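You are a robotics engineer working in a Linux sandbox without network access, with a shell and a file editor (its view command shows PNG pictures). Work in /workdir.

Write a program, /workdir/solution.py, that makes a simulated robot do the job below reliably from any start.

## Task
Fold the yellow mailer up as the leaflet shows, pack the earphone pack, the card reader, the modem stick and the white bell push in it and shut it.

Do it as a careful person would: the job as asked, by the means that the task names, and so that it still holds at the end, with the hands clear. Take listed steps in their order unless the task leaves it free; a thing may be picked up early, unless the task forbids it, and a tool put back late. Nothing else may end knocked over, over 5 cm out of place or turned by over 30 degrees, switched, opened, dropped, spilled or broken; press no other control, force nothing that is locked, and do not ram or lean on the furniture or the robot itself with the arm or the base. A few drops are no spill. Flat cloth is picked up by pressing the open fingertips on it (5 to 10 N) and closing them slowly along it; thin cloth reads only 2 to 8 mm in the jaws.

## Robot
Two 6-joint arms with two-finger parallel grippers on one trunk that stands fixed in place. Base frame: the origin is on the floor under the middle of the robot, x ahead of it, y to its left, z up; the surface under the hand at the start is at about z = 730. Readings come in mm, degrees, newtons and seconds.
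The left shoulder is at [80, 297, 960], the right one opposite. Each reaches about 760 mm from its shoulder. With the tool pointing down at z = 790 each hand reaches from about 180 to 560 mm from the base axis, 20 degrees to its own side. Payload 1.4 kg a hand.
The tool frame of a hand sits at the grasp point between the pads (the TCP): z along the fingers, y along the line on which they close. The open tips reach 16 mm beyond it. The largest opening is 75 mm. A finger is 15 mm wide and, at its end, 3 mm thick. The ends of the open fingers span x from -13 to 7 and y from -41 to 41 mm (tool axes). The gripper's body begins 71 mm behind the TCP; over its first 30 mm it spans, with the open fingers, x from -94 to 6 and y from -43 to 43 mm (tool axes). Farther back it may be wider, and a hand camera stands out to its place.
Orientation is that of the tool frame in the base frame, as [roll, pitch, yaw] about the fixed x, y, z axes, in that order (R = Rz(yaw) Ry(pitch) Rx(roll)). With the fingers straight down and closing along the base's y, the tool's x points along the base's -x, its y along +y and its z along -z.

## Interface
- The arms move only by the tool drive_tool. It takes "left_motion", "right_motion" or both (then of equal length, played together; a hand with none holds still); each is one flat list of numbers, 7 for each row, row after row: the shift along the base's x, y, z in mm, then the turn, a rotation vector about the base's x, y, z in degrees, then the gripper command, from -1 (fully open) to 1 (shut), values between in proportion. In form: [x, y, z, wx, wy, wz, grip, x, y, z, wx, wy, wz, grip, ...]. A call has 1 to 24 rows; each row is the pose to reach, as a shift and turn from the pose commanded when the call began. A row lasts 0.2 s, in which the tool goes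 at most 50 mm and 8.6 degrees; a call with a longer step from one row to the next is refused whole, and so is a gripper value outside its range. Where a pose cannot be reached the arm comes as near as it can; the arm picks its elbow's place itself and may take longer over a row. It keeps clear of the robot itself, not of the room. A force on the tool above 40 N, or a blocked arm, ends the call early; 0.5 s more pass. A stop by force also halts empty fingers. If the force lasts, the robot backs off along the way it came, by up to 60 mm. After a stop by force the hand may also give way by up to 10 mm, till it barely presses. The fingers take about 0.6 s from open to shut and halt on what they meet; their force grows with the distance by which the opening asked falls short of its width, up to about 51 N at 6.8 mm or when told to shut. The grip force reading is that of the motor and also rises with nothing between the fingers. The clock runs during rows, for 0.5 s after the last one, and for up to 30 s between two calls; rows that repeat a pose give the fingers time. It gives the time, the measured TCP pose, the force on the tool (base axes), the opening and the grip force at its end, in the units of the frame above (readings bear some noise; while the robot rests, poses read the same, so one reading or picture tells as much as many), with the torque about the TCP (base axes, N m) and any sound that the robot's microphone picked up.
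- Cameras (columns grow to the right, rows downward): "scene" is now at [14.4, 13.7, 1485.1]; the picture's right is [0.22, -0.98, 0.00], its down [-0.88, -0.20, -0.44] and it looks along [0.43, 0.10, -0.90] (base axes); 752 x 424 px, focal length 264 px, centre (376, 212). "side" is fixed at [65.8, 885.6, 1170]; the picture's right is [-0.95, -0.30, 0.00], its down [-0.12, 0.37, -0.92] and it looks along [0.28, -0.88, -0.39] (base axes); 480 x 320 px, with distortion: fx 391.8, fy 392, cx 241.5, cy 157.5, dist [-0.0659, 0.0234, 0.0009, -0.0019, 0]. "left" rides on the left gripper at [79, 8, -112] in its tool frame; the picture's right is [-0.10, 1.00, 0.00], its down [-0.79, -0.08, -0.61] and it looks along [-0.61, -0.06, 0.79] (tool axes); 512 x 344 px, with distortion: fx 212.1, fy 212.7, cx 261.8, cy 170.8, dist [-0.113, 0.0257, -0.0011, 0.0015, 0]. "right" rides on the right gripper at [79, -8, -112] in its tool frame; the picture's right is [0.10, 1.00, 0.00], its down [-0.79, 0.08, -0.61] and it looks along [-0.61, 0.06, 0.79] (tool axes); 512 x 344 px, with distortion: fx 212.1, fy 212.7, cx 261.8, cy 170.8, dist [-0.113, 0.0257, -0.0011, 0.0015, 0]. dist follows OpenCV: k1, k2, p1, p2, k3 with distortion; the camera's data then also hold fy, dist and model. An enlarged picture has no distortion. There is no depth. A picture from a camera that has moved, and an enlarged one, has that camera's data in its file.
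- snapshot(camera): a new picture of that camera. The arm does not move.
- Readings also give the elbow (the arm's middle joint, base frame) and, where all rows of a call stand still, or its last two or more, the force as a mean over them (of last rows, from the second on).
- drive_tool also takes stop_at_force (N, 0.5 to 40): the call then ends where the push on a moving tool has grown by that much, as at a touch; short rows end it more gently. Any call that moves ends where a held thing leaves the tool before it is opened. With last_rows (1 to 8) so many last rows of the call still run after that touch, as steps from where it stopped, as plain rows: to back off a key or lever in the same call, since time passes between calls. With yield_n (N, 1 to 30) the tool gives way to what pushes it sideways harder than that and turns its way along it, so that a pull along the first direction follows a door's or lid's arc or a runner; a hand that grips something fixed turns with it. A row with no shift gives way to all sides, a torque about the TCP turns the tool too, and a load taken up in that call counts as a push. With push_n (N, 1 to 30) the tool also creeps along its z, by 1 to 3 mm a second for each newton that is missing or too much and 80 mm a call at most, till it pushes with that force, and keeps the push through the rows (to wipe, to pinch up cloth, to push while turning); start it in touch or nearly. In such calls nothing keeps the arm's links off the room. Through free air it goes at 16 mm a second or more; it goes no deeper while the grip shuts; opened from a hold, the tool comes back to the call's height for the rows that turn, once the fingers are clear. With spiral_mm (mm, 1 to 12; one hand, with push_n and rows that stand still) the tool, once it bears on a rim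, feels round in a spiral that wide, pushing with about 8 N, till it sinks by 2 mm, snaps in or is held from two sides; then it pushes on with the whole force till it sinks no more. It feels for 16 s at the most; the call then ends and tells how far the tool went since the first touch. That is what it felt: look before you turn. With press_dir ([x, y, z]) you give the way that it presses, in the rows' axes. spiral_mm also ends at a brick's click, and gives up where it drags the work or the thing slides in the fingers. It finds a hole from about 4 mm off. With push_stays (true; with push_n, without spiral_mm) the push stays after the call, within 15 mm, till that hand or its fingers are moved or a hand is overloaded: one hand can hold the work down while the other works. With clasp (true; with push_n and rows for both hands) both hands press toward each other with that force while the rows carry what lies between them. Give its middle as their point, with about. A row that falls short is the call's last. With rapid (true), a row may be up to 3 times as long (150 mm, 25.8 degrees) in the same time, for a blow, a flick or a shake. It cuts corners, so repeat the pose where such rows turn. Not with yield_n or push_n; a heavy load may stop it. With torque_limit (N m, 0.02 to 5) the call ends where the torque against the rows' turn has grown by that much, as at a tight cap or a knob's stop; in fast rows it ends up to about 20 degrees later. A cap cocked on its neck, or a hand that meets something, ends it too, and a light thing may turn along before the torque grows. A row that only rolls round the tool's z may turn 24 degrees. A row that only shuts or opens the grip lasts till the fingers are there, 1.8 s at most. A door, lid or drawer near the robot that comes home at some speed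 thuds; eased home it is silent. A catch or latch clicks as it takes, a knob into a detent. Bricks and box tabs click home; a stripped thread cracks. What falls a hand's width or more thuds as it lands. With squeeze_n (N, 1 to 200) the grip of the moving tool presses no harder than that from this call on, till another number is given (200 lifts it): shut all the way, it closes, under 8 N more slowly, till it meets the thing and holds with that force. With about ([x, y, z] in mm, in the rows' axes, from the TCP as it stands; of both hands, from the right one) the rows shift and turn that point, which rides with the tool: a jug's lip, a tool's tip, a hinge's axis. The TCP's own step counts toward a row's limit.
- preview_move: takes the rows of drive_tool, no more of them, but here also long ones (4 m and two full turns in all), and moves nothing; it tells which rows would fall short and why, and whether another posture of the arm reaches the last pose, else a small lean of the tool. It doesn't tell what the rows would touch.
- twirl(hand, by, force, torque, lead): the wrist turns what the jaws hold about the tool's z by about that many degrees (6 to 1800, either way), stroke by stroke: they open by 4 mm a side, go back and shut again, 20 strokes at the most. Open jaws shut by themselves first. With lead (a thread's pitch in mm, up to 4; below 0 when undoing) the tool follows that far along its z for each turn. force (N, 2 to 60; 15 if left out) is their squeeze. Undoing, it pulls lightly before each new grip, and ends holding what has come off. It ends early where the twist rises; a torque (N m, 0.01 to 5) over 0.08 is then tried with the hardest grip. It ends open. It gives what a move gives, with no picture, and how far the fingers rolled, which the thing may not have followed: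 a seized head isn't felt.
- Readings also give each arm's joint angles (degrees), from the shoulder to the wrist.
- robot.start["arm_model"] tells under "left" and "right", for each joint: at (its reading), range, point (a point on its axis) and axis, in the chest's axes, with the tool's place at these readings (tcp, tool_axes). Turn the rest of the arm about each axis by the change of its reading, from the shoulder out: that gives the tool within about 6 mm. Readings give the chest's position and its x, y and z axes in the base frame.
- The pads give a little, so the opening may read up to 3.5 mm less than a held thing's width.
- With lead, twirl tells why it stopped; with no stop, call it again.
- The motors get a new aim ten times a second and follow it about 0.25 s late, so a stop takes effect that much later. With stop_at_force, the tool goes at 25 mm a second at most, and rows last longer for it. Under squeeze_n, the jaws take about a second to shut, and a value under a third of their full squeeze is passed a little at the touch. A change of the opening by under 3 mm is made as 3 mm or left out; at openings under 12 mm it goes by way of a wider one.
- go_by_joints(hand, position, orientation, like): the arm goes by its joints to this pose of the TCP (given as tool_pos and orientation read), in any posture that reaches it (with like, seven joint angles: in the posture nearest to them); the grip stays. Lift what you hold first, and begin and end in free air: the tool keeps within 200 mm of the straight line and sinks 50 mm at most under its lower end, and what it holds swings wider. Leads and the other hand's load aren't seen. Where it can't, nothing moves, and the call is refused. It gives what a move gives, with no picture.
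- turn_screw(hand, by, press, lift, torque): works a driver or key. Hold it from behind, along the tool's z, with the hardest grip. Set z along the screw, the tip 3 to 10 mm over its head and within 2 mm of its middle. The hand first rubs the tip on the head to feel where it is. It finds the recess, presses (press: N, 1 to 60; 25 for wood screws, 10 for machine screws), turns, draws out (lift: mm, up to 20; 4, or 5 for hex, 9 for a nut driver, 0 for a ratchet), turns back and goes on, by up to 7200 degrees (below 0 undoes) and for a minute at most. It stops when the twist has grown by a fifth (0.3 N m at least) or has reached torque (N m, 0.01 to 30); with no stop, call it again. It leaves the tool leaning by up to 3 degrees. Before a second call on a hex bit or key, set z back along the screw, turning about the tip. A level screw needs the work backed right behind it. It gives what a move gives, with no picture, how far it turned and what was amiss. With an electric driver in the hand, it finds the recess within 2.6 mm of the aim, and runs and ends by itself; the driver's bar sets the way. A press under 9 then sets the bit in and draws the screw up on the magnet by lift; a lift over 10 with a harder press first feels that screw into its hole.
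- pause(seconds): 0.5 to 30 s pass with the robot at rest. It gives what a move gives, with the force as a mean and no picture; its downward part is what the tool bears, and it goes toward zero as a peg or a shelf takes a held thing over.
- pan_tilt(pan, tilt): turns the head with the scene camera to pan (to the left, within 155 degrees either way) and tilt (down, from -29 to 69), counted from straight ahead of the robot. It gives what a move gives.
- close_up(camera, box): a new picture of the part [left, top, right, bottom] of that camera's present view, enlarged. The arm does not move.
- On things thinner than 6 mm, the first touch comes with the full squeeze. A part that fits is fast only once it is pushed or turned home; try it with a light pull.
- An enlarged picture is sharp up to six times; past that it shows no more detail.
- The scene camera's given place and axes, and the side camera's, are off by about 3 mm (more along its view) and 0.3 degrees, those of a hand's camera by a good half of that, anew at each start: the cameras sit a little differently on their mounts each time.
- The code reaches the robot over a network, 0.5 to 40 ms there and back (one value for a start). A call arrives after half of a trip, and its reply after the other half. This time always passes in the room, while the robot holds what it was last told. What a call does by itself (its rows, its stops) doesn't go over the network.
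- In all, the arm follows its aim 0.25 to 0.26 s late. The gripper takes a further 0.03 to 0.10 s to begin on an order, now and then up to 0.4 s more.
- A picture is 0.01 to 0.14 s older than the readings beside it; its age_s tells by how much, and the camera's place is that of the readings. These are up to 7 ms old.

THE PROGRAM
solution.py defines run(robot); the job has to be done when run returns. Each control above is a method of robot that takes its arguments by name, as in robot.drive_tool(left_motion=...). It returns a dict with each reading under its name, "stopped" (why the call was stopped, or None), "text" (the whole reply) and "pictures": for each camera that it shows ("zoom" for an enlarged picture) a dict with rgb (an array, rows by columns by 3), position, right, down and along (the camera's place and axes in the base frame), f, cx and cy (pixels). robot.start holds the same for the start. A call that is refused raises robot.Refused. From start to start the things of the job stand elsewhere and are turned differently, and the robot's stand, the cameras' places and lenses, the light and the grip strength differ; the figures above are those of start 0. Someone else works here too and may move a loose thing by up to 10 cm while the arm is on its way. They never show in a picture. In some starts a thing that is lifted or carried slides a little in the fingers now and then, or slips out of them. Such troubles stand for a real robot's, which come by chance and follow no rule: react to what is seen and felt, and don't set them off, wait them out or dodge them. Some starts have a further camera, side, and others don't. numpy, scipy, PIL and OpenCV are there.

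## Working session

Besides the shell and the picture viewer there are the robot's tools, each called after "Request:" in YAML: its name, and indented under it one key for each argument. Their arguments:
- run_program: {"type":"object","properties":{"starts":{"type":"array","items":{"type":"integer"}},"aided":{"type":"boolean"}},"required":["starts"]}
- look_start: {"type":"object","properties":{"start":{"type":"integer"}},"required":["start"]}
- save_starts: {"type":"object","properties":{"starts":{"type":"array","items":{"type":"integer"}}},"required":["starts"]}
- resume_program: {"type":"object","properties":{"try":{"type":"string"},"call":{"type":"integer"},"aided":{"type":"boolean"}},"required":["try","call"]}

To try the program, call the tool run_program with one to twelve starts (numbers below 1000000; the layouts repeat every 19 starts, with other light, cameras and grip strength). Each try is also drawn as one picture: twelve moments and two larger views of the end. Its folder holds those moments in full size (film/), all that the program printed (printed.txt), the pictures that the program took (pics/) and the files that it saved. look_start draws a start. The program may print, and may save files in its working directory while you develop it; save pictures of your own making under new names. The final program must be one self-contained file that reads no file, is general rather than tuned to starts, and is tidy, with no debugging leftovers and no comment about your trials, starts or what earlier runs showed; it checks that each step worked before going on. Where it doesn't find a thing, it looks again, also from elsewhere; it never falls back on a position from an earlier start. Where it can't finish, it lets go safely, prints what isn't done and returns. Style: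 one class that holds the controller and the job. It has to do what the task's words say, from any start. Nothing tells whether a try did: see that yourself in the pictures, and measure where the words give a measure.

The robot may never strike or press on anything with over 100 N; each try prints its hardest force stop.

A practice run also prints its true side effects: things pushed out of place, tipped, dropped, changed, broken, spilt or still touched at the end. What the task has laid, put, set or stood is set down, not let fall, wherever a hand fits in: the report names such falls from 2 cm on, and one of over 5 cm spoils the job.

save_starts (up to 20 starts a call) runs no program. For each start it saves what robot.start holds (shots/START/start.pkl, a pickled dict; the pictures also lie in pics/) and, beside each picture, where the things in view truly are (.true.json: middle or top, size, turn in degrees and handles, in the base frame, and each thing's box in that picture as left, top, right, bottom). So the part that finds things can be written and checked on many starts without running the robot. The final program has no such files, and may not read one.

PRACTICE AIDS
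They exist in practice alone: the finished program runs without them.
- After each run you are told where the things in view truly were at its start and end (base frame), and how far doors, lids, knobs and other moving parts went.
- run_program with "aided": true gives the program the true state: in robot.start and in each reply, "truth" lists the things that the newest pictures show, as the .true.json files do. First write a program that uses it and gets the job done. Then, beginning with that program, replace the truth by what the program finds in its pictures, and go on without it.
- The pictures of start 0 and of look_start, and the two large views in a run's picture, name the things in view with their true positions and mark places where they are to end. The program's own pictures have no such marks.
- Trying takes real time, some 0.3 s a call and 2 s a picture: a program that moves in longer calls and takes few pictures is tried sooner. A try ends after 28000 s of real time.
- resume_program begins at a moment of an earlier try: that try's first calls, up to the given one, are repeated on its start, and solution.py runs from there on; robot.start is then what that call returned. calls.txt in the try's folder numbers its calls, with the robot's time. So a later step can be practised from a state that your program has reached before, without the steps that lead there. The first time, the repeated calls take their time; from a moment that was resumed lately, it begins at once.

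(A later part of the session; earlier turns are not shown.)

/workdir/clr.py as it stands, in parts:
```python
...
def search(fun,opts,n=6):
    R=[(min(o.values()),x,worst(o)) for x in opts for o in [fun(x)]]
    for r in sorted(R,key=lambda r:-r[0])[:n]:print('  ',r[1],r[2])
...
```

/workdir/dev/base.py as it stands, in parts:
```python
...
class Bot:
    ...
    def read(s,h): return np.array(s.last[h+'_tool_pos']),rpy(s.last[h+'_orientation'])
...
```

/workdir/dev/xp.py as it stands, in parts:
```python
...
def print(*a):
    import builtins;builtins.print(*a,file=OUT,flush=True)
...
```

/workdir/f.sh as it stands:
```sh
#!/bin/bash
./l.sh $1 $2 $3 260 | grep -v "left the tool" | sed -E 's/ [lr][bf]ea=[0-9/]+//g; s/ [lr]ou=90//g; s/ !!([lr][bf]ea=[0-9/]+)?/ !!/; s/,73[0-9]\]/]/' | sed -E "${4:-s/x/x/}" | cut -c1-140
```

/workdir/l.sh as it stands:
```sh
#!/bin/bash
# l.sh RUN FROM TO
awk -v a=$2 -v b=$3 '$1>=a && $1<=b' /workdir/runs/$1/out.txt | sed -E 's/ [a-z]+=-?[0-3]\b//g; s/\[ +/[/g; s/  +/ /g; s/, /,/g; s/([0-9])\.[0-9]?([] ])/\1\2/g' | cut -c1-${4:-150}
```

View /workdir/runs/082_start235/film.png

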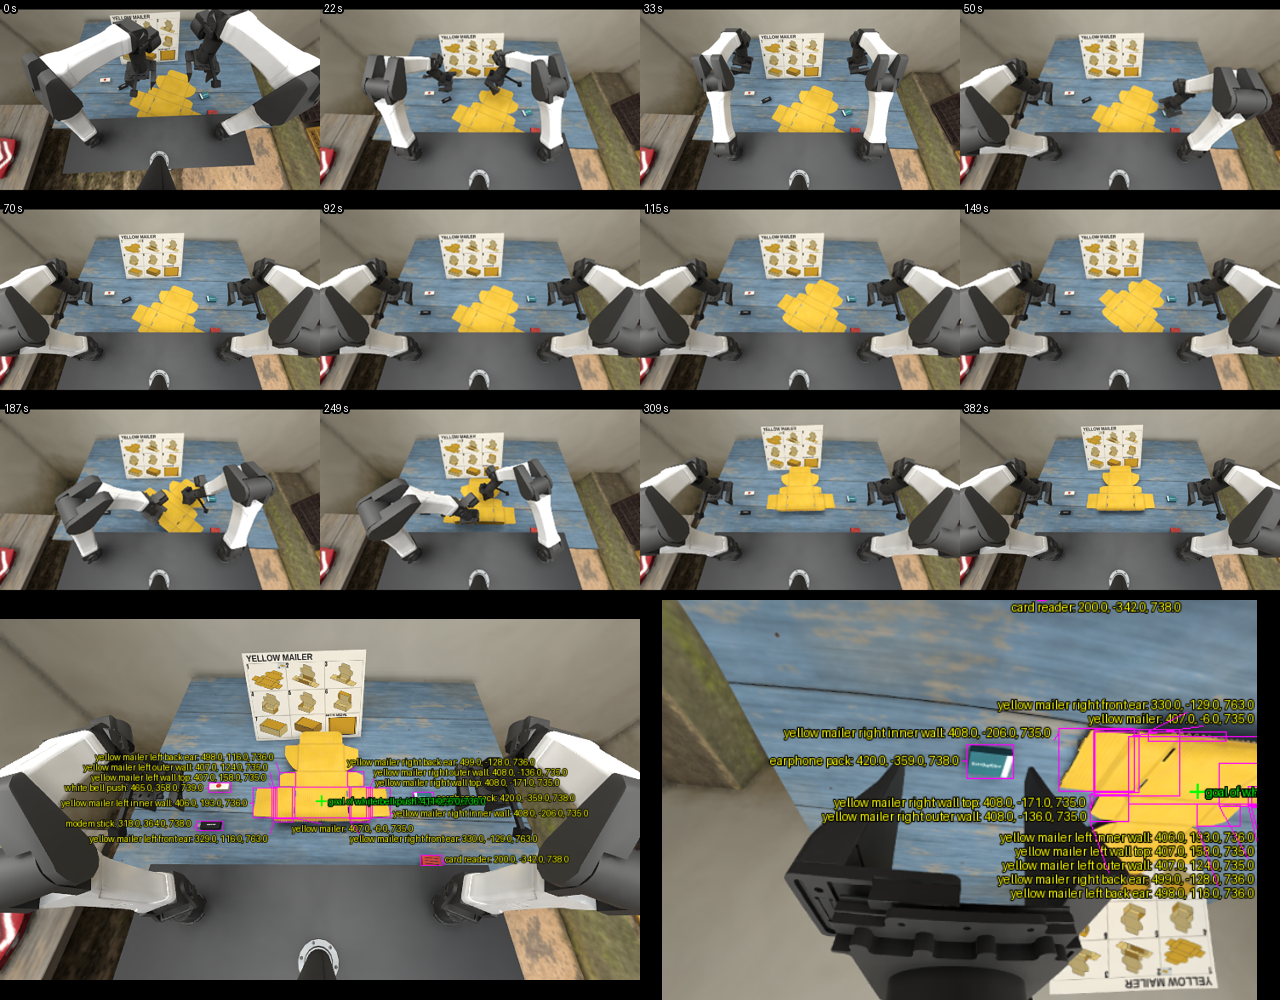

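```bash
cd /workdir && cat mont.py | head -30; python3 - <<'P'
import cv2,numpy as np
ims=[cv2.imread(f'runs/082_start235/pics/{n}_zoom.png') for n in (198,246,265,304)]
print([i.shape for i in ims])
ims=[cv2.resize(i,(752,int(752*i.shape[0]/i.shape[1]))) for i in ims]
h=max(i.shape[0] for i in ims)
ims=[np.pad(i,((0,h-i.shape[0]),(0,0),(0,0))) for i in ims]
cv2.imwrite('v/a.png',np.vstack([np.hstack(ims[:2]),np.hstack(ims[2:])]))
P
./f.sh 083_start235 100 330 | grep -vE "down |lift |landed|slid [lr]|settled" | head -60
```

```text
import sys,cv2,numpy as np,os
def mont(files,out,cols=2,w=752,h=None,labels=None):
    ims=[]
    for i,f in enumerate(files):
        im=cv2.imread(f) if isinstance(f,str) else f
        hh=h or int(w*424/752)
        s=min(w/im.shape[1],hh/im.shape[0])
        im=cv2.resize(im,None,fx=s,fy=s,interpolation=cv2.INTER_AREA if s<1 else cv2.INTER_CUBIC)
        c=np.zeros((hh,w,3),np.uint8); c[:min(hh,im.shape[0]),:min(w,im.shape[1])]=im[:hh,:w]
        lab=labels[i] if labels else (os.path.basename(f)[:-4] if isinstance(f,str) else '')
        cv2.putText(c,lab,(4,14),0,0.5,(0,0,0),3);cv2.putText(c,lab,(4,14),0,0.5,(255,255,255),1)
        ims.append(c)
    while len(ims)%cols: ims.append(ims[0]*0)
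    cv2.imwrite(out,np.vstack([np.hstack(ims[i:i+cols]) for i in range(0,len(ims),cols)]))
if __name__=='__main__':
    mont(sys.argv[4:],sys.argv[1],int(sys.argv[2]),int(sys.argv[3]))
[(424, 752, 3), (424, 752, 3), (424, 752, 3), (424, 752, 3)]
104 put l [-105 396 2] F [-1 1 2] o28 M[236,-48],-25,t0 
109 look [-2 3 0] M[236,-48],-25,t0 
110 == s1 t=97 M[236,-48],-25,t0 
124 look [-1 3 0] M[294,-73],-30,t0 
134 look [-1 2 0] M[311,-67],-38,t0 !!lfea=-7/0
147 look [-1 3 0] M[320,-63],-41,t0 !!lfea=-6/0
147 == slid t=156 M[320,-63],-41,t0 
150 hold r [105 30 4] F [0 3 23] o0 M[320,-62],-41,t0 
153 table l [-135 79 -0] F [3 1 7] o66 M[320,-62],-41,t0 
156 pushed 14 l [-119 83 2] F [-12 1 -2] o65 M[321,-62],-41,t0 
159 starting the walls: the edge slipped off the finger
166 look [-1 3 0] M[323,-60],-42,t0 !!lfea=-6/0
166 == slid t=189 M[323,-60],-42,t0
169 hold r [105 30 4] F [1 3 24] o0 M[324,-60],-42,t1 
172 table l [-134 80 -0] F [1 2 6] o64 M[324,-60],-42,t0 
175 pushed 16 l [-119 82 2] F [-11 2 -1] o65 M[324,-60],-42,t1 
178 starting the walls: the edge slipped off the finger
185 look [-1 3 0] M[326,-58],-43,t0 !!lfea=-7/0
185 == slid t=220 M[326,-58],-43,t0
188 hold r [105 28 4] F [0 4 24] o0 M[327,-58],-43,t2
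191 table l [-136 81 -0] F [-3 2 6] o64 M[327,-58],-43,t0 
194 pushed 13 l [-119 82 2] F [-5 0 -2] o64 M[327,-58],-43,t1
197 off l [-138 80 38] F [4 1 -3] o64 M[329,-58,741],-44,t9 ba=9
198 hook l [-115 71 10] F [-6 0 -2] o45 M[329,-58],-44,t6 ba=6
199 shelf l [-90 69 61] F [-3 2 4] o20 M[333,-60,755],-44,t22 ba=22
200 pinched l [-84 68 71] F [-3 2 5] o2 M[333,-60,753],-44,t21 ba=20 fr=14
201 stood l [-57 68 43] F [-6 0 6] o2 M[330,-57],-44,t0 fr=90
208 carried l [-63 68 43] F [-1 1 8] o2 M[304,0],0,t0 ba=8 fr=89 rfea=-17
211 hold r [105 26 4] F [-2 2 21] o0 M[304,0],0,t0 fr=89
212 swung l [22 69 156] F [-8 2 0] o2 M[341,0,788],0,t67 ba=66 fr=31
213 eased l [-50 67 93] F [1 -2 4] o2 M[309,0,757],0,t24 ba=24 fr=67
219 carried l [-63 67 43] F [-1 1 8] o2 M[371,-1],0,t0 ba=25 fr=90 rfea=-17
225 look [0 2 0] M[386,-5],1,t1 rfea=-11 !!lbea=-4/1 rbea=-8/0
225 == started t=294 M[386,-5],1,t1 rfea=-11
228 hold r [-3 196 4] F [0 1 23] o75 M[386,-5],1,t0 ba=26 fr=56 rfea=-11
236 creased 138 r137 [0 1] l [-40 105 93] F [8 1 -1] o55 M[385,-5],1,t0 lwi=4 li=8 rfea=-11
242 look [0 2 0] M[385,-5],1,t0 rfea=-11 
245 hold r [11 63 3] F [-2 2 21] o0 M[386,-4],1,t0 ba=74 fr=56 rfea=-7
254 creased 140 r47 [-0 5] l [-26 48 32] F [-7 2 7] o35 M[386,-4],1,t0 ba=74 fr=139 lfea=-8 rfea=-13
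260 look [0 2 0] M[386,-4],1,t0 rfea=-14 
260 == s2 t=354 M[386,-4],1,t0 rfea=-14
263 hold r [-3 196 4] F [0 1 20] o75 M[386,-4],1,t0 ba=74 fr=81 rfea=-14
274 creased 159 r40 [0 1] l [-50 58 32] F [-1 2 1] o0 M[386,-4],1,t0 fr=75 rfea=-14
288 creased 161 r41 [0 1] l [59 57 46] F [-5 4 1] o0 M[386,-4],1,t0 ba=60 rfea=-14
294 look [0 2 0] M[386,-4],1,t0 rfea=-14 
297 hold l [-4 197 3] F [-1 2 23] o75 M[386,-4],1,t0 ba=60 fr=74
308 creased 161 r42 [0 1] r [-54 55 32] F [-3 5 1] o0 M[387,-4],1,t0 fr=72
322 creased 158 r41 [-0 1] r [67 58 44] F [-5 5 1] o0 M[387,-4],1,t0 ba=58
328 look [0 2 0] M[387,-4],1,t0 
328 == s3 t=463 M[387,-4],1,t0
```

View /workdir/v/a.png

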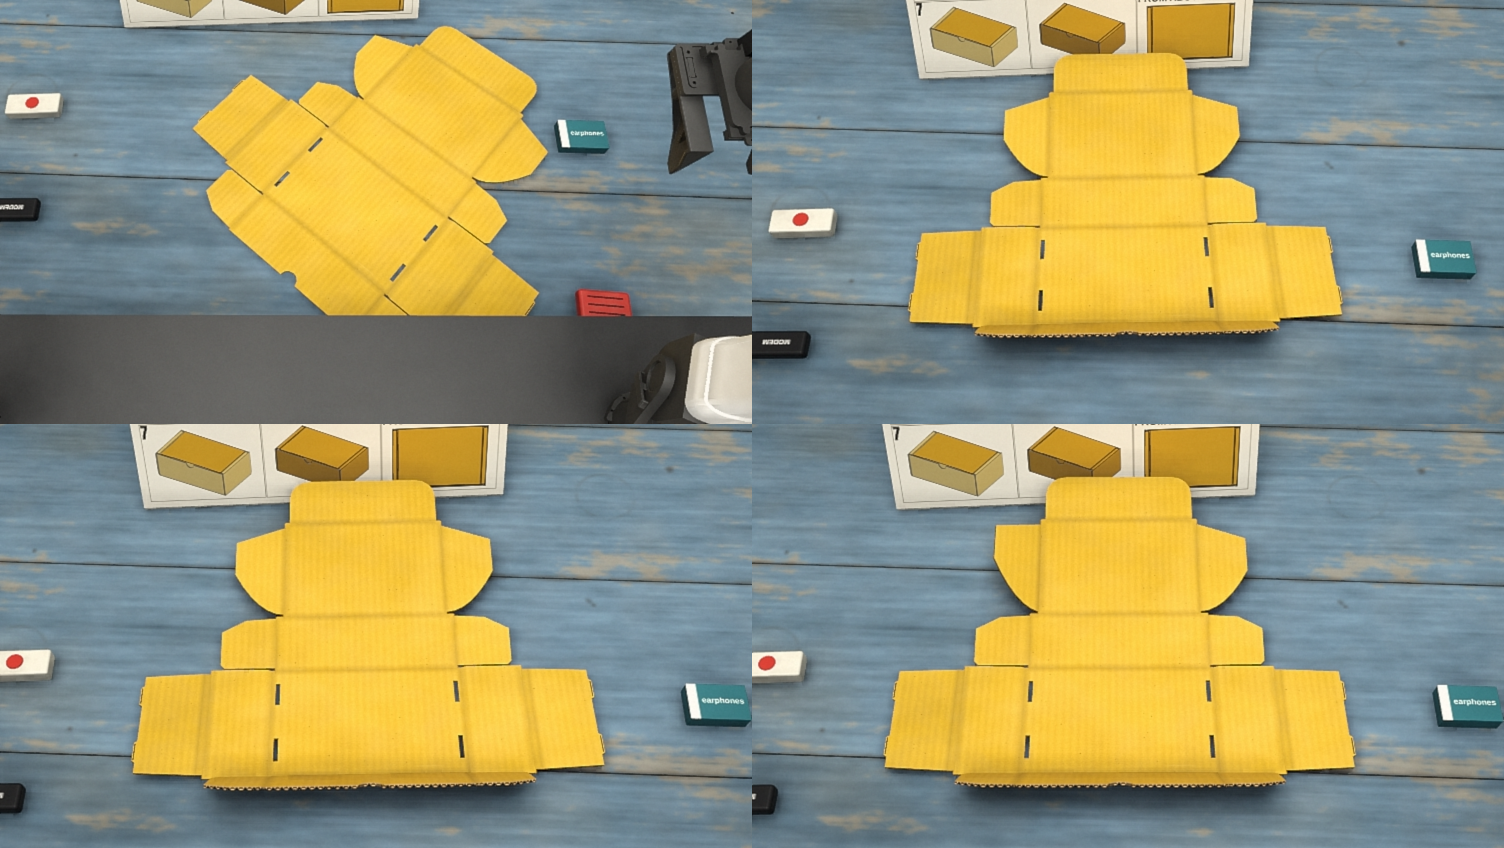

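```bash
cd /workdir && cat > s7.py <<'P'
import sys,glob,re
for run in sys.argv[1:]:
    for d in sorted(glob.glob(f'runs/{run}*')):
        try:L=open(d+'/out.txt').read().split('\n')
        except:continue
        o=[]
        for i,l in enumerate(L):
            if ' swung ' in l:
                g=lambda l,k:(re.search(r'\b'+k+r'=(-?\d+)',l) or [0,'?'])[1]
                hold=next(x for x in L[i::-1] if ' hold ' in x)
                o.append('%s hold%s swung%s F%s %s ba=%s fr=%s'%(l.split()[2],re.search(r'\[.*?\]',hold)[0],re.search(r'\[.*?\]',l)[0],re.search(r'F (\[.*?\])',l)[1],(re.search(r'M\[.*?t\d+',l) or ['?'])[0],g(l,'ba'),g(l,'fr')))
            if '== started' in l:
                h=next((x for x in L[i:] if ' hold ' in x),'');c=next((x for x in L[i:] if ' creased ' in x),'? ? ?')
                o.append('-> ba=%s cr %s'%(g(h,'ba'),c.split()[2]))
        print(d[5:],*o)
P
python3 s7.py 075 076 077 078 079 083
```

```text
075_start45
076_start45
077_start50
078_start54 l hold[107.2  25.9   3.7] swung[ 21.6  68.5 156.6] F[-8  2  1] M[406, 2, 788],0,t67 ba=66 fr=30 -> ba=25 cr 138
078_start62 l hold[105.2  27.2   2.3] swung[ 20.8  66.9 156. ] F[-8  0  1] M[342, 8, 788],0,t66 ba=66 fr=32 -> ba=25 cr 143
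078_start64 l hold[105.7  28.9   3.9] swung[ 26.1  69.9 153.7] F[-8  3 -3] M[345, 1, 790],0,t70 ba=70 fr=26 -> ba=27 cr 140
078_start65 l hold[108.5  25.7   3.3] swung[ 21.7  69.5 155.6] F[-8  1  1] M[341, 4, 788],0,t66 ba=66 fr=32 -> ba=23 cr 143
078_start68 l hold[106.5  26.    0.7] swung[ 24.6  69.3 156.3] F[-6  1 -1] M[378, 5, 789],0,t68 ba=68 fr=29 -> ba=25 cr 138
078_start69 r hold[101.6  26.5   2.3] swung[ 21.2  67.2 155.1] F[-10   2   0] M[410, -6, 788],0,t67 ba=67 fr=30 -> ba=26 cr 139
078_start70 r hold[108.4  27.5   2.7] swung[ 25.7  69.7 153.2] F[-8  2 -2] M[410, 0, 791],0,t70 ba=69 fr=26 -> ba=28 cr 140
078_start71 l hold[109.9  27.5   6.4] swung[ 22.4  63.2 153.9] F[-9  1 -1] M[405, -6, 794],-2,t69 ba=65 fr=27 l hold[107.2  26.9   6.5] swung[ 32.3  64.9 146.8] F[-9  2 -4] M[413, 0, 802],-1,t76 ba=65 fr=19 -> ba=21 cr 143
078_start73 l hold[106.5  27.6   3.6] swung[ 21.6  67.5 157.2] F[-9  2 -1] M[404, 6, 788],0,t67 ba=66 fr=31 -> ba=24 cr 141
078_start75 l hold[105.5  26.3   0.6] swung[ 11.2  69.7 157.3] F[-9  0  2] M[328, 12, 784],0,t58 ba=57 fr=43 l hold[105.2  26.2   0.7] swung[ 35.8  65.2 146.6] F[-6  0 -6] M[343, 1, 813],0,t78 ba=58 fr=16 r hold[104.   28.4   4.2] swung[ 32.2  71.4 151.7] F[-7  3 -4] M[340, -7, 799],1,t75 ba=67 fr=20 -> ba=27 cr 143
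079_start54 l hold[106.4  27.8   3.8] swung[ 22.8  68.3 156.9] F[-9  1 -1] M[406, 2, 788],0,t67 ba=67 fr=30 -> ba=25 cr 143
079_start73 l hold[106.6  26.9   3.8] swung[ 20.7  67.5 156. ] F[-9  0  0] M[405, 6, 788],0,t66 ba=65 fr=32 -> ba=25 cr 142
079_start76 l hold[105.5  27.7   1.5] swung[ 25.5  68.6 153.9] F[-9  2 -1] M[398, 0, 789],0,t67 ba=67 fr=29 -> ba=26 cr 139
079_start77 r hold[106.2  27.6   2.2] swung[ 27.3  68.7 152.9] F[-7  0 -2] M[407, -6, 789],0,t68 ba=68 fr=28 -> ba=27 cr 139
079_start78 r hold[103.5  27.6   2.6] swung[ 25.4  66.3 154.3] F[-9  2 -2] M[412, -2, 789],1,t69 ba=68 fr=28 -> ba=27 cr 140
079_start79 r hold[106.1  25.4   2.3] swung[ 25.7  68.7 152.6] F[-10   3  -2] M[392, -2, 790],1,t70 ba=70 fr=26 -> ba=28 cr 138
079_start80 l hold[105.1  24.3   4.1] swung[ 23.5  67.9 156.5] F[-8  3  0] M[408, 5, 789],0,t68 ba=68 fr=29 -> ba=25 cr 142
079_start82 l hold[107.1  27.    2.4] swung[ 25.7  68.8 153.9] F[-8  2 -2] M[414, 2, 790],0,t70 ba=70 fr=26 -> ba=27 cr 139
079_start85 l hold[105.3  27.7   3. ] swung[ 22.4  68.7 156.2] F[-7  2  0] M[365, 2, 788],0,t66 ba=66 fr=31 -> ba=24 cr 143
079_start86 r hold[105.5  28.3   4.1] swung[ 26.1  67.4 155.5] F[-8  1 -3] M[413, -3, 790],0,t70 ba=70 fr=27 -> ba=26 cr 142
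079_start91 r hold[104.5  26.7   5.1] swung[ 29.1  69.5 152.5] F[-8  3 -4] M[415, -5, 790],0,t70 ba=70 fr=25 -> ba=28 cr 139
079_start93 l hold[104.3  25.    4.6] swung[ 21.8  68.2 155.8] F[-9  1  0] M[357, 6, 788],0,t66 ba=66 fr=32 -> ba=24 cr 142
083_start214 l hold[106.8  26.9   2. ] swung[ 23.9  66.9 157. ] F[-7  1 -1] M[346, 6, 789],0,t68 ba=67 fr=29 -> ba=24 cr 142
083_start235 l hold[105.3  26.8   4.4] swung[ 22.5  69.7 156.6] F[-8  2  0] M[341, 0, 788],0,t67 ba=66 fr=31 -> ba=26 cr 138
```

```bash
cd /workdir && grep -nE "stood|carried|hold|swung|eased|look|==|STOP|starting" runs/078_start75/out.txt | awk -F: '{print $2 $3}' | awk '$1>100 && $1<330' | cut -c1-150 | head -40; echo; grep -nE "stood|carried|hold|swung|eased|look|==|STOP|starting" runs/078_start71/out.txt | awk -F: '{print $2 $3}' | awk '$1>60 && $1<260' | cut -c1-150 | head -30
```

```text
101 look [6 0 0]  M[320, -51, 732],-41,t0  
101 == slid t=111 M[320, -51, 732],-41,t0 
104 hold r [104.   29.7   0.4] F [ 1  2 25] o0 M[321, -51, 732],-41,t0 
113 starting the walls the edge slipped off the finger
120 look [ 5 -2  1]  M[323, -48, 732],-42,t0 rfea=1 
120 == slid t=143 M[323, -48, 732],-42,t0 rfea=1
123 hold r [103.3  28.8   0.7] F [ 2  1 24] o0 M[323, -48, 732],-42,t1 ba=1
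136 stood l [-55.2  68.   43.5] F [-7 -2  8] o3 M[331, -45, 731],-45,t0 fr=90 lou=1 rou=1
142 carried l [-62.2  67.3  44.4] F [-2  3  9] o3 M[299, 12, 733],0,t1 ba=8 fr=88 lbea=1 lou=1 rfea=-1 rto=-1
145 hold r [105.5  26.3   0.6] F [ 1  1 21] o0 M[299, 12, 731],0,t0 fr=88 lou=1
146 swung l [ 11.2  69.7 157.3] F [-9  0  2] o2 M[328, 12, 784],0,t58 ba=57 fr=43 lou=1 rou=1
147 eased l [-51.9  69.1  93.7] F [2 0 2] o2 M[302, 12, 751],0,t18 ba=18 fr=72 lou=1 rou=1
151 STOP stopped in row 3 (left hand) the force on the tool passed its limit at 40 N (the rea []
151 starting the walls stopped in row 3 (left hand)
159 look [21 -2  0]  M[323, 10, 752],-2,t19 lbea=1 rfea=-1 !!lbea=-20/1 rbea=-14/0
159 == slid t=214 M[323, 10, 752],-2,t19 lbea=1 rfea=-1
165 carried l [-62.2  66.7  33.6] F [2 0 5] o6 M[294, 2, 748],0,t15 ba=23 fr=79 lbea=1 lou=2 rfea=-1
168 hold r [105.2  26.2   0.7] F [-1  2 22] o0 M[293, 3, 746],-1,t13 ba=13 fr=75 lou=2 rou=2
169 swung l [ 35.8  65.2 146.6] F [-6  0 -6] o2 M[343, 1, 813],0,t78 ba=58 fr=16 lou=1 li=20 rou=1
170 eased l [-36.4  65.9  92.2] F [ 1 -1  1] o2 M[306, 2, 777],0,t42 ba=38 fr=44 lou=1 li=6 rou=1
176 carried l [-62.6  65.   34. ] F [-4  0  5] o2 M[363, 0, 746],-1,t13 ba=26 fr=76 lbea=1 lou=1 rfea=-1 rou=1
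182 look [19  2  0]  M[354, 3, 750],0,t17 lbea=1 lou=1 rfea=-1 !!lbea=-24/1 rbea=-18/0
182 == slid t=254 M[354, 3, 750],0,t17 lbea=1 lou=1 rfea=-1
189 carried r [-63.3  66.6  29.5] F [ 2 -4  4] o2 M[295, -6, 744],0,t12 ba=25 fr=78 rfea=-1
192 hold l [104.   28.4   4.2] F [ 2  1 21] o0 M[295, -6, 744],0,t12 ba=12 fr=78 lbea=1 lou=1 li=6 rfea=-1
193 swung r [ 32.2  71.4 151.7] F [-7  3 -4] o2 M[340, -7, 799],1,t75 ba=67 fr=20 lbea=1 li=8 rfea=-1
194 eased r [-43.3  69.2  93.6] F [0 3 2] o2 M[304, -7, 766],0,t34 ba=33 fr=55 lbea=1 li=6 rfea=-1
200 carried r [-60.2  65.6  34.5] F [-1  1  4] o2 M[368, -3, 738],0,t4 ba=28 fr=85 rfea=-1 rou=1
206 look [ 6 -2  0]  M[361, -7, 732],0,t0 lbea=1 rfea=-1 !!lbea=-8/1 rbea=26/0
206 == started t=295 M[361, -7, 732],0,t0 lbea=1 rfea=-1
209 hold r [ -6.  195.7   1.5] F [-1  2 22] o75 M[361, -7, 732],0,t0 ba=27 fr=52 li=6 rfea=-1
217 creased 143 r136 [0.3 1.6] l [-46.6 104.5  84.1] F [4 1 0] o54 M[361, -7, 732],0,t0 lwi=6 li=14 rbea=-1 rfea=-1
223 look [ 6 -1  0]  M[361, -7, 732],0,t0 lwi=2 rbea=-1 rfea=-1 
226 hold r [ 9.6 61.2  0.7] F [-3  3 27] o0 M[361, -7, 731],0,t0 ba=77 fr=52 lbea=-1 li=7 rbea=-1 rfea=-1
236 creased 139 r48 [0.2 5.9] l [-26.1  46.3  34.1] F [-6  0  7] o35 M[361, -7, 731],0,t0 ba=77 fr=139 lbea=-1 lfea=-8 rbea=-1 rfea=-9
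242 look [6 0 0]  M[361, -7, 731],0,t0 lfea=-1 lwi=2 rbea=-1 rfea=-2 
242 == s2 t=357 M[361, -7, 731],0,t0 lfea=-1 lwi=2 rbea=-1 rfea=-2
245 hold r [ -4.8 195.8   1.5] F [ 0  2 22] o74 M[361, -7, 732],0,t0 ba=77 fr=82 li=7 rbea=-1 rfea=-2
256 creased 159 r40 [-0.2  0.9] l [-50.5  59.   30.8] F [-2  4  1] o0 M[361, -7, 732],0,t0 fr=76 lbea=-1 lfea=157 rbea=-1 rfea=-2
270 creased 160 r41 [0.1 1. ] l [54.7 56.9 43.8] F [-4  5  1] o0 M[361, -7, 732],0,t0 ba=62 lbea=151 lfea=92 lwi=2 li=7 rfea=-2

64 look [-3 -1  0]  M[384, -153, 731],-34,t0  
85 look [-2 -1  0]  M[384, -153, 731],-34,t0  
86 == s1 t=72 M[384, -153, 731],-34,t0 
99 look [-3 -1  0]  M[385, -60, 732],-36,t0  
99 == slid t=93 M[385, -60, 732],-36,t0 
102 hold r [106.5  30.5   5.4] F [ 1  3 23] o0 M[385, -60, 732],-36,t0 
111 starting the walls the edge slipped off the finger
118 look [-3 -2  1]  M[389, -58, 732],-38,t0  
118 == slid t=125 M[389, -58, 732],-38,t0 
121 hold r [108.2  29.6   5.1] F [ 2  1 21] o0 M[389, -58, 732],-38,t0 
132 starting the walls the edge slipped off the finger
139 look [-2 -2  1]  M[388, -54, 732],-38,t0  
139 == slid t=158 M[388, -54, 732],-38,t0 
142 hold r [106.   29.1   5.2] F [ 0  4 22] o0 M[388, -54, 732],-38,t0 
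150 STOP stopped in row 4 (right hand) the force on the tool passed its limit at 40 N (the re []
150 starting the walls stopped in row 4 (right hand)
159 look [-3 -2  0]  M[392, -52, 732],-39,t0  
159 == slid t=187 M[392, -52, 732],-39,t0 
162 hold r [106.   27.8   5.4] F [ 2  3 21] o0 M[392, -52, 732],-39,t0 
171 starting the walls the edge slipped off the finger
178 look [-4 -2  0]  M[397, -51, 732],-41,t0  
178 == slid t=218 M[397, -51, 732],-41,t0 
181 hold r [108.   28.5   5.1] F [ 1  3 21] o0 M[397, -51, 732],-41,t0 
190 starting the walls the edge slipped off the finger
197 look [-1 -2  0]  M[402, -49, 732],-43,t0 ba=10 rou=1 
197 == slid t=250 M[402, -49, 732],-43,t0 ba=10 rou=1
200 hold r [107.1  28.8   5.3] F [ 2  2 22] o0 M[403, -50, 743],-43,t11 ba=11 rou=1
206 stood l [-62.   69.3  34.5] F [-10  -1   5] o2 M[403, -49, 731],-44,t0 fr=92 lou=1 rou=1
212 carried l [-63.8  66.7  34.6] F [ 1 -1  7] o2 M[365, -5, 732],-2,t1 ba=5 fr=89 lbea=1 lou=1
215 hold r [109.9  27.5   6.4] F [ 4  2 20] o0 M[365, -5, 731],-2,t0 fr=89 lbea=1 lou=1 li=1
```

```bash
cd /workdir && cat src/0_head.py src/1_motion.py
```

```text
"""Fold the yellow mailer, pack the four things in it and shut it.

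Lengths are in mm, angles in degrees, forces in N. The mailer's own frame has its origin on the table
under the middle of the base, x toward the lid and y to the left. Moves are written for the left hand
and mirrored for the right one.
"""
import contextlib
import itertools
import re
from collections import namedtuple

import cv2
import numpy as np
from scipy.spatial.transform import Rotation

LEFT, RIGHT = 'left', 'right'
HANDS = (LEFT, RIGHT)
SIDE = {LEFT: 1, RIGHT: -1}
OTHER = {LEFT: RIGHT, RIGHT: LEFT}
TABLE = 730.0
CARD = 3.0
FULL = 75.0
TABS = 2
WORK_POSE = np.array([372.0, 0, 0])
SHUTTING_POSE = np.array([408.0, 0, 0])
OWN_BODY = np.array([[168, 430, 875], [168, -430, 875], [60, -430, 875], [60, 430, 875.0]])
LINK = np.vstack([np.eye(3), -np.eye(3)]) * 55
GRIPPER = np.array([(x, side * y, z) for side in (1, -1) for x, y, z in
                    ((0, 45, 20), (-98, 70, -45), (10, 70, -45), (-98, 45, -105),
                     (98, 25, -95), (98, 25, -130), (-44, 40, -200))])
# What a pixel shows: no mailer, a face, a cut edge or a step in shading; and the cost of drawing one where another is seen.
BARE, FACE, CUT, STEP, HIDDEN = range(5)
MISMATCH = np.array([[0, 1, 0.5, 1], [1, 0, 0.8, 0.6], [0.8, 0.5, 0, 0.3], [1, 0.1, 0.4, 0]])
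DOWN = np.diag([-1.0, 1.0, -1.0])

JOINT_LOW = np.array([-146, -86, 36, -86, 4, -116.0])
JOINT_HIGH = np.array([171, 116, 173, 86, 176, 116.0])
ELBOW_SPARE = np.array([0, 0, 8, 0, 0, 0.0])
JOINT_HOME = np.array([0, 0, 90, 90, 90, 0.0])
JOINT_POINTS = np.array([[60, 0, 919.1], [80, 0, 960], [80, 0, 1224], [325, 0, 1284], [364.5, 0, 1210], [325, 0, 1174.7]])
STIFFNESS = np.array([80, 75, 80, 20, 20, 20.0])
STICTION = np.array([0.24, 0.74, 0.57, 0.48, 0.44, 0.48])
ARM_PRIOR = np.array([3] * 6 + [6, 6, 3] + [2.5] * 3 + [0.5, 0.5, 0.7])

# A fingertip's place: point, the tool's rotation, opening, the tip's shift along the jaws, push.
Aim = namedtuple('Aim', 'point rotation opening shift force')
Panel = namedtuple('Panel', 'parent hinge axis outline')
# A fold: a point on the crease, and the way that the flap points at 0 and at 90 degrees.
Fold = namedtuple('Fold', 'point outward up')
# A thing's length, width and height; the middle of its near side in the box; the hand's tilt from the lid and its lean.
Thing = namedtuple('Thing', 'size place tilt lean')
Sighting = namedtuple('Sighting', 'score x y yaw size')
X, Y, Z = np.eye(3)

THINGS = {'modem stick': Thing((78, 28, 16), (26, 43), -21, 14), 'white bell push': Thing((70, 30, 18), (24, -42), -21, 20),
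          'card reader': Thing((58, 36, 16), (-22, 39), -5, 13), 'earphone pack': Thing((60, 40, 17), (-24, -31), -5, 11)}
CELL = 2.0
PLAN = np.arange(40, 880, CELL), np.arange(-700, 700, CELL)
PLAN_HEIGHT = 10


def rot(vector):
    return cv2.Rodrigues(np.radians(np.array(vector, float)))[0]


def rx(angle):
    return rot([angle, 0, 0])


def ry(angle):
    return rot([0, angle, 0])


def rz(angle):
    return rot([0, 0, angle])


def rotvec(matrix):
    return np.degrees(Rotation.from_matrix(matrix).as_rotvec())


def sin(angle):
    return np.sin(np.radians(angle))


def cos(angle):
    return np.cos(np.radians(angle))


def unit(vector):
    return vector / max(np.linalg.norm(vector), 1e-6)


def between(a, b, part):
    """The aim that lies this part of the way from one aim to another."""
    turn = rot(part * rotvec(b.rotation @ a.rotation.T)) @ a.rotation
    return Aim(*[u + part * (v - u) for u, v in zip(a, b)])._replace(rotation=turn)


def chain(hand, joints):
    """The tool's place and rotation, and a point on each joint's axis and that axis."""
    side = SIDE[hand]
    homes = JOINT_POINTS + [0, 300 * side, 0]
    directions = np.array([[0, 0, -side], [0, 1, 0], [0, 1, 0], [0, 1, 0], [side, 0, 0], [0, 0, side]], float)
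    turn, shift, points, axes = np.eye(3), np.zeros(3), [], []
    for home, direction, angle in zip(homes, directions, joints - JOINT_HOME):
        points.append(turn @ home + shift)
        axes.append(turn @ direction)
        step = rot(direction * angle)
        shift = shift + turn @ (home - step @ home)
        turn = turn @ step
    return turn @ [281, 300 * side, 1043.7] + shift, turn @ DOWN, np.array(points), np.array(axes)


def inverse(hand, point, rotation, tip, joints):
    """Joint angles near the given ones that bring a tip of the tool to a point. At a joint's limit the tool leans."""
    for _ in range(40):
        at, turn, points, axes = chain(hand, joints)
        at = at + turn @ tip
        miss = np.r_[point - at, 25 * np.radians(rotvec(rotation @ turn.T))]
        jacobian = np.vstack([np.cross(axes, at - points).T, 25 * axes.T])
        for _ in range(2):
            step = np.degrees(np.linalg.solve(jacobian.T @ jacobian + 4 * np.eye(6), jacobian.T @ miss))
            jacobian[:, np.where(step < 0, joints <= JOINT_LOW, joints >= JOINT_HIGH)] = 0
        if np.abs(step).max() < 0.005:
            break
        joints = np.clip(joints + step * min(1, 15 / np.abs(step).max()), JOINT_LOW, JOINT_HIGH)
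    return joints


def arm_errors(hand, joints, camera=False):
    """How joint offsets, a shifted base, a shifted camera and a tilted base displace and turn the tool or its camera."""
    at, turn, points, axes = chain(hand, joints)
    shift = np.hstack([np.radians(np.cross(axes, at - points).T), np.eye(3), camera * turn,
                       np.radians(np.cross(np.eye(3), at - points[0]).T)])
    return np.vstack([shift, np.hstack([axes.T, np.zeros((3, 6)), np.eye(3)])])


def mailer_panels():
    """The flat blank as a tree of hinged panels."""
    def mirrored(outline):
        return [(x, -y) for x, y in reversed(outline)]

    def both(outline):
        return outline + mirrored(outline)

    panels = {
        'base': Panel(None, (0, 0), (1, 0), both([(-61.5, 98.2), (61.5, 98.2)])),
        'front': Panel('base', (-61.5, 0), (0, 1), both(
            [(-113.5, 2), (-115, 5.6), (-118.6, 9.2), (-124.3, 11), (-124.3, 95.3), (-61.5, 95.3)])),
        'back': Panel('base', (61.5, 0), (0, -1), both([(61.5, 95.3), (124.5, 95.3)])),
        'lid': Panel('back', (124.5, 0), (0, -1), both([(124.5, 87.7), (243.5, 87.7)])),
        'flap': Panel('lid', (243.5, 0), (0, -1), both(
            [(243.5, 82.3), (279, 82.3), (287.5, 80.5), (294.5, 76), (299, 69), (300.8, 60.5)])),
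    }
    for hand, side in SIDE.items():
        for name, parent, y, outline in (
                ('front ear', 'front', 95.3,
                 [(-122.3, 95.3), (-120.3, 127), (-106.5, 152.3), (-69, 152.3), (-64.3, 148), (-64.3, 95.3)]),
                ('back ear', 'back', 95.3,
                 [(64.5, 95.3), (64.5, 148), (69, 152.3), (106.5, 152.3), (120.5, 127), (122.3, 95.3)]),
                ('wing', 'lid', 87.7, [(127, 87.7), (128.7, 96), (132.8, 105), (140, 114), (152, 125), (165, 133.5),
                                       (178, 140.7), (218.8, 140.7), (237.4, 87.7)]),
                ('outer', 'base', 98.2,
                 [(-61.5, 98.2), (-63.2, 104), (-63.2, 161.5), (63.2, 161.5), (63.2, 104), (61.5, 98.2)]),
                ('top', hand + ' outer', 161.5, [(-58.8, 161.5), (-58.6, 168.3), (58.6, 168.3), (58.8, 161.5)]),
                ('inner', hand + ' top', 168.3, [(-58.6, 168.3), (-55.7, 229), (55.7, 229), (58.6, 168.3)])):
            panels[f'{hand} {name}'] = Panel(parent, (0, y * side), (side, 0), outline if side > 0 else mirrored(outline))
    return {name: panel._replace(outline=np.array(panel.outline, float)) for name, panel in panels.items()}


PANELS = mailer_panels()


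def panel_frames(pose, angles):
    """For each panel the rotation and shift that take the flat blank's points to the base frame."""
    frames = {'base': (rz(pose[2]), np.array([pose[0], pose[1], TABLE + CARD / 2]))}
    for name, panel in PANELS.items():
        if panel.parent:
            turn, shift = frames[panel.parent]
            fold, hinge = rot(np.r_[panel.axis, 0] * angles.get(name, 0)), np.r_[panel.hinge, 0]
            frames[name] = turn @ fold, shift + turn @ (hinge - fold @ hinge)
    return frames


def on_flap(fold, angle, radius, gap=0.0):
    """A point on a turned flap's outer face or a gap off it, and the ways along the flap and into the fold."""
    along = cos(angle) * fold.outward + sin(angle) * fold.up
    inward = cos(angle) * fold.up - sin(angle) * fold.outward
    return fold.point + radius * along - (CARD / 2 + gap) * inward, along, inward


SIDE_FOLD = Fold(np.array([0, 98.2, CARD / 2]), Y, Z)


def wall_fold(end, y):
    """The front (-1) or back (1) wall's fold."""
    return Fold(np.array([61.5 * end, y, CARD / 2]), end * X, Z)


def base_fold(y):
    """The back crease, with the base as the part that turns."""
    return wall_fold(1, y)._replace(outward=-X)


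def lid_fold(y):
    return Fold(np.array([61.5, y, 64.5]), Z, -X)


def flap_fold(lid, y):
    return Fold(*on_flap(lid_fold(y), lid, 119, -CARD / 2))


def ear_fold(end, wall, height):
    point, _, inward = on_flap(wall_fold(end, 95.3), wall, height, -CARD / 2)
    return Fold(point, Y, inward)


def wing_fold(lid, height):
    point, _, inward = on_flap(lid_fold(87.7), lid, height, -CARD / 2)
    return Fold(point, Y, inward)


def inside(outline, points):
    a, b, x, y = outline, np.roll(outline, -1, 0), points[..., :1], points[..., 1:2]
    with np.errstate(all='ignore'):
        crossing = a[:, 0] + (y - a[:, 1]) * (b[:, 0] - a[:, 0]) / (b[:, 1] - a[:, 1])
        return (((a[:, 1] > y) != (b[:, 1] > y)) & (x < crossing)).sum(-1) % 2 == 1


def rim(outline, step):
    """Points along an outline, each with its outward direction."""
    after = np.roll(outline, -1, 0)
    sense = np.sign(np.sum(outline[:, 0] * after[:, 1] - outline[:, 1] * after[:, 0]))
    rows = []
    for a, b in zip(outline, after):
        length = np.linalg.norm(b - a)
        count, (x, y) = int(round(length / step)), sense * (b - a) / length
        rows += [np.r_[a + (b - a) * (i + 0.5) / count, y, -x] for i in range(count)]
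    return np.array(rows)


def blank_rim(step):
    """The same for the outer edge of the whole flat blank, without the tabs."""
    rows = np.vstack([rim(panel.outline, step) for panel in PANELS.values()])
    for reach in (1.5, 5.5):
        rows = rows[~np.any([inside(p.outline, rows[:, :2] + reach * rows[:, 2:]) for p in PANELS.values()], 0)]
    return rows[~((np.abs(rows[:, 1]) > 228) & (np.abs(np.abs(rows[:, 0]) - 32) < 14))]


def project(picture, points):
    offset = points - picture['position']
    depth = offset @ picture['along']
    depth = np.where(depth > 5, depth, np.nan)
    x, y = offset @ picture['right'] / depth, offset @ picture['down'] / depth
    if picture.get('dist') is not None:
        k1, k2, p1, p2, k3 = picture['dist']
        r = x * x + y * y
        gain = 1 + k1 * r + k2 * r * r + k3 * r ** 3
        x, y = x * gain + 2 * p1 * x * y + p2 * (r + 2 * x * x), y * gain + p1 * (r + 2 * y * y) + 2 * p2 * x * y
    return np.stack([picture['cx'] + picture['f'] * x, picture['cy'] + picture.get('fy', picture['f']) * y], -1) - 0.5


def displaced(picture, change, about):
    """The picture with its camera shifted by change[:3] and turned by change[3:] about a point."""
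    turn = rot(change[3:])
    axes = {key: turn @ picture[key] for key in ('right', 'down', 'along')}
    return {**picture, **axes, 'position': about + change[:3] + turn @ (picture['position'] - about)}


def sample(image, pixels):
    pixels = np.nan_to_num(pixels, nan=-9).astype(np.float32)
    return cv2.remap(image, pixels[..., 0], pixels[..., 1], cv2.INTER_LINEAR,
                     borderMode=cv2.BORDER_CONSTANT, borderValue=(np.nan,) * 4)


def side_states(hand):
    """How a side may be at rest: from flat, over sprung back by more or less, to latched."""
    states = [dict(zip((f'{hand} outer', f'{hand} top', f'{hand} inner'), angles)) for angles in
              ((0, 0, 0), (18, 0, 0), (40, 0, 0), (50, 20, 5), (52, 22, 52), (51, 41, 67), (90, 88, 92))]
    return states[:-1] + [states[-1] | dict.fromkeys(('front', 'back', f'{hand} front ear', f'{hand} back ear'), 90)]


def cut_edges(name):
    """Which sides of a panel's outline are cut, not creased."""
    outline = PANELS[name].outline
    middles = (outline + np.roll(outline, -1, 0)) / 2
    creases = [panel for other, panel in PANELS.items() if panel.parent and name in (other, panel.parent)]
    return np.all([np.abs((middles - panel.hinge) @ panel.axis[::-1]) > 0.1 for panel in creases], 0)


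CUTS = {name: cut_edges(name) for name in PANELS}
LAYERS = sorted(PANELS, key=lambda name: 'base outer front back lid flap ear top inner wing'.index(name.split()[-1]))


def drawing(picture, pose, angles):
    """What each pixel would show of the mailer. Panels seen from inside go first, in the order of their layers."""
    frames, faces = panel_frames(pose, angles), []
    for layer, name in enumerate(LAYERS):
        turn, shift = frames[name]
        facing = np.sign((picture['position'] - shift) @ turn[:, 2])
        outline = PANELS[name].outline @ turn[:, :2].T + shift
        faces.append((-facing, facing * layer, name, outline[:, None] + np.outer([facing, -facing], CARD / 2 * turn[:, 2])))
    faces.sort()
    pixels = (16 * project(picture, np.vstack([face[-1] for face in faces]))).astype(np.int32)
    kinds = np.full(picture['rgb'].shape[:2], BARE, np.uint8)
    for *_, name, corners in faces:
        ends, pixels = pixels[:len(corners)], pixels[len(corners):]
        cv2.fillPoly(kinds, list(np.hstack([ends, np.vstack([ends[1:], ends[:1]])[:, ::-1]])[CUTS[name]]), CUT, shift=4)
        cv2.fillPoly(kinds, [ends[:, 0].copy()], FACE, shift=4)
        cv2.polylines(kinds, [ends[:, 0].copy()], True, STEP, shift=4)
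    return kinds


def misfit(picture, pose, angles):
    """Roughly the number of pixels that speak against this state of the mailer."""
    return np.sum(MISMATCH * cv2.calcHist([drawing(picture, pose, angles), picture['kinds']], [0, 1], None, [4, 4], [0, 4, 0, 4]))


def corners_of(thing):
    box = np.array(list(itertools.product((-0.5, 0.5), (-0.5, 0.5), (0, 1)))) * thing.size
    return box @ rz(thing.yaw).T + [thing.x, thing.y, TABLE]


def on_plan(camera, points):
    """The outline that these points cover in the view from above, in sixteenths of a cell."""
    rays = points - camera
    spots = camera + rays * (TABLE + PLAN_HEIGHT - camera[2]) / rays[:, 2:]
    return cv2.convexHull(np.int32(16 * (spots[:, 1::-1] - [PLAN[1][0], PLAN[0][0]]) / CELL))


def clearance(aim, points):
    """Roughly how far the nearest of the points is from the fingers, the gripper's body, its camera and the wrist."""
    x, y, z = ((points - aim.point) @ aim.rotation).T
    out = np.abs(y) - aim.opening / 2
    parts = ([z, -z - 62, x - 7, 0.6 * z - 0.8 * x - 6, -out, out - 3 + 0.37 * z],
             [z + 62, -z - 140, x - 7, -x - 94, out - 28], [z + 113, -z - 143, x - 94, -x, np.abs(y) - 22],
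             [z + 145, np.hypot(x + 44, y) - 75])
    return min(np.max(part, 0).min() for part in parts)


class Unfinished(Exception):
    """A step that did not work."""


class MailerJob:
    def __init__(self, robot):
        self.robot = robot
        self.now = robot.start
        self.pose = np.zeros(3)
        self.angles = {name: 0.0 for name, panel in PANELS.items() if panel.parent}
        self.things = {}
        self.laid_in = set()
        self.scene = self.ignored = None
        self.scene_error = np.zeros(6)
        self.arm = {hand: np.zeros(len(ARM_PRIOR)) for hand in HANDS}
        self.ordered = {hand: self.read_tool(hand) for hand in HANDS}
        self.aims, self.joints, self.slack = {}, {}, {}
        self.adrift = set()
        self.carrying = False
        self.loose_tabs, self.seated = 0, False
        self.room = 595.0
        for hand in HANDS:
            self.take_reading(hand)

    # ------------------------------------------------------------------ moving the arms

    def call(self, control, **arguments):
        try:
            reply = getattr(self.robot, control)(**arguments)
        except self.robot.Refused as refusal:
            self.break_off(str(refusal))
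        if 'left_tool_pos' in reply:
            self.now = reply
        self.loose_tabs -= str(reply.get('heard')).count('click')
        return reply

    def read_joints(self, hand):
        return np.delete(self.now[hand + '_joint angles'], 2)

    def read_tool(self, hand):
        turn = Rotation.from_euler('xyz', self.now[hand + '_orientation'], degrees=True).as_matrix()
        return np.array(self.now[hand + '_tool_pos'], float), turn

    def true_tool(self, hand):
        place, turn = self.read_tool(hand)
        error = arm_errors(hand, self.read_joints(hand)) @ self.arm[hand]
        return place + error[:3], rot(error[3:]) @ turn

    def take_reading(self, hand):
        """Plan on from where the hand is."""
        place, turn = self.true_tool(hand)
        opening = self.aims[hand].opening if hand in self.aims else FULL
        self.aims[hand] = Aim(place + turn @ [-1, 0, 16], turn, opening, 0, np.zeros(3))
        self.joints[hand] = self.read_joints(hand)
        self.slack[hand] = np.zeros(6)

    def break_off(self, reason):
        self.adrift.update(HANDS)
        self.carrying = False
        for hand in HANDS:
            self.take_reading(hand)
        raise Unfinished(reason)

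    def aim(self, hand, point, angles, opening=0, finger=0, force=(0, 0, 0), pose=None):
        """A fingertip's place in the mailer's frame, or in the frame of another pose on the table.

        angles: the yaw, the tilt of the jaws' line and the tilt about that line. At yaw 0 the jaws close
        along y and finger 1 is the outer one; at yaw -90 they close along x and finger 1 is the far one.
        """
        pose = self.pose if pose is None else pose
        mirror = np.diag([1, SIDE[hand], 1])
        frame = rz(pose[2]) @ mirror
        turn = frame @ rz(angles[0]) @ rx(-angles[1]) @ ry(-angles[2]) @ DOWN @ mirror
        return Aim(frame @ point + [pose[0], pose[1], TABLE], turn, opening, SIDE[hand] * finger * opening / 2, frame @ force)

    def tip(self, hand, finger=0):
        """Where that fingertip is now, in the same terms."""
        place, turn = self.true_tool(hand)
        point = place + turn @ [-1, SIDE[hand] * finger * self.now[hand + '_opening'] / 2, 16]
        return rz(-self.pose[2]) @ (point - [self.pose[0], self.pose[1], TABLE]) * [1, SIDE[hand], 1]

    def miss(self, hand):
        """The way from where the aimed fingertip is to where it should be."""
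        place, turn = self.true_tool(hand)
        return self.aims[hand].point - place - turn @ [-1, self.aims[hand].shift, 16]

    def order(self, hand, aim):
        """The pose to command so that the soft, sticking arm really comes to the aim and pushes as asked."""
        tip = np.array([-1, aim.shift, 16])
        error = arm_errors(hand, self.joints[hand]) @ self.arm[hand]
        rotation = rot(-error[3:]) @ aim.rotation
        joints = inverse(hand, aim.point - error[:3] + (rotation - aim.rotation) @ tip, rotation, tip, self.joints[hand])
        at, turn, points, axes = chain(hand, joints)
        joints = joints + np.degrees(np.cross(axes, at + turn @ tip - points) @ aim.force / 1000 / STIFFNESS)
        self.slack[hand] = np.clip(self.slack[hand] + (joints - self.joints[hand]) / 0.2, -1, 1)
        self.joints[hand] = joints = np.clip(joints, JOINT_LOW - ELBOW_SPARE, JOINT_HIGH)
        return chain(hand, joints + self.slack[hand] * STICTION)[:2]

    def move(self, paths, speed=1.0, wait=0, **options):
        """Take each hand through its aims, the hands in step with each other."""
        paths = {hand: [path] if isinstance(path, Aim) else path for hand, path in paths.items()}
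        rows = {hand: [] for hand in paths}
        for index in range(max(len(path) for path in paths.values())):
            legs = {hand: (self.aims[hand], path[min(index, len(path) - 1)]) for hand, path in paths.items()}
            count = int(np.ceil(max(max(np.linalg.norm(b.point - a.point) / 30, np.linalg.norm(b.force - a.force) / 8,
                                        np.linalg.norm(rotvec(b.rotation @ a.rotation.T)) / 6, 0.01)
                                    for a, b in legs.values()) / speed))
            for hand, (a, b) in legs.items():
                for part in np.linspace(0, 1, count + 1)[1:]:
                    aim = between(a, b, part)
                    rows[hand].append((*self.order(hand, aim), np.clip(aim.opening, 0, FULL)))
                self.aims[hand] = b
        self.drive({hand: path + path[-1:] * wait for hand, path in rows.items()}, **options)

    def eased(self, rows, scale):
        """The rows with more put in where a step would be too long for one."""
        eased = {hand: [(*self.ordered[hand], None)] for hand in rows}
        for row in zip(*rows.values()):
            ways = [(path, at - path[-1][0], rotvec(to @ path[-1][1].T), opening)
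                    for path, (at, to, opening) in zip(eased.values(), row)]
            longest = max(max(np.linalg.norm(shift) / 46, np.linalg.norm(turn) / 7.5) for _, shift, turn, _ in ways)
            parts = np.linspace(0, 1, int(longest / scale) + 2)[1:]
            for path, shift, turn, opening in ways:
                place, rotation, _ = path[-1]
                path += [(place + part * shift, rot(part * turn) @ rotation, opening) for part in parts]
        return {hand: path[1:] for hand, path in eased.items()}

    def drive(self, rows, **options):
        """Play rows of commanded poses. Card that springs out of the jaws is no reason to leave off.

        After a stop the robot counts on from the measured poses; after a row that fell short, from that row.
        """
        resumed, rapid, held = 0, 'push_n' not in options, dict(self.ordered)
        while any(rows.values()):
            rows, motions = self.eased(rows, 3 if rapid else 1), {}
            turned = [max(np.linalg.norm(rotvec(to @ self.ordered[hand][1].T)) for hand, (_, to, _) in zip(rows, row))
                      for row in zip(*rows.values())]
            played = next((index for index, angle in enumerate(turned[:24]) if angle > 120), len(turned[:24]))
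            for hand, path in rows.items():
                place, turn = self.ordered[hand]
                motions[hand + '_motion'] = [float(value) for at, to, opening in path[:played]
                                             for value in (*(at - place), *rotvec(to @ turn.T), 1 - 2 * opening / FULL)]
            reply = self.call('drive_tool', **motions, rapid=rapid, **options)
            stop = reply['stopped'] or '; '.join(f'{key} in {value}' for key, value in reply.items() if 'out of reach' in key)
            if row := re.search(r'row (\d+)', stop):
                played = int(np.clip(int(row[1]), 1, played))
            self.ordered.update({hand: path[played - 1][:2] for hand, path in rows.items()})
            for hand in HANDS:
                if reply['stopped'] or re.search(hand + r' hand out of reach.*short by \d\d', stop):
                    self.ordered[hand] = self.read_tool(hand)
            if stop:
                self.adrift.update(HANDS)
                if 'left the tool' not in stop or self.carrying or resumed > 3:
                    self.break_off(stop)
                rows = {hand: rows.get(hand, [(*held[hand], self.aims[hand].opening)] * len(turned)) for hand in HANDS}
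                played, resumed = played - 1, resumed + 1
            rows = {hand: path[played:] for hand, path in rows.items()}

    def parked(self, hand):
        return self.aim(hand, (300, 400, 170), (0, 0, 10), FULL, pose=np.zeros(3))

    def rest_exactly(self, hand):
        """Park by an absolute move, which also settles what the robot takes as its commanded pose."""
        aim = self.parked(hand)
        place, turn = self.order(hand, aim)
        self.call('go_by_joints', hand=hand, position=place.tolist(),
                  orientation=Rotation.from_matrix(turn).as_euler('xyz', degrees=True).tolist())
        self.aims[hand], self.ordered[hand] = aim, (place, turn)
        self.adrift.discard(hand)
```

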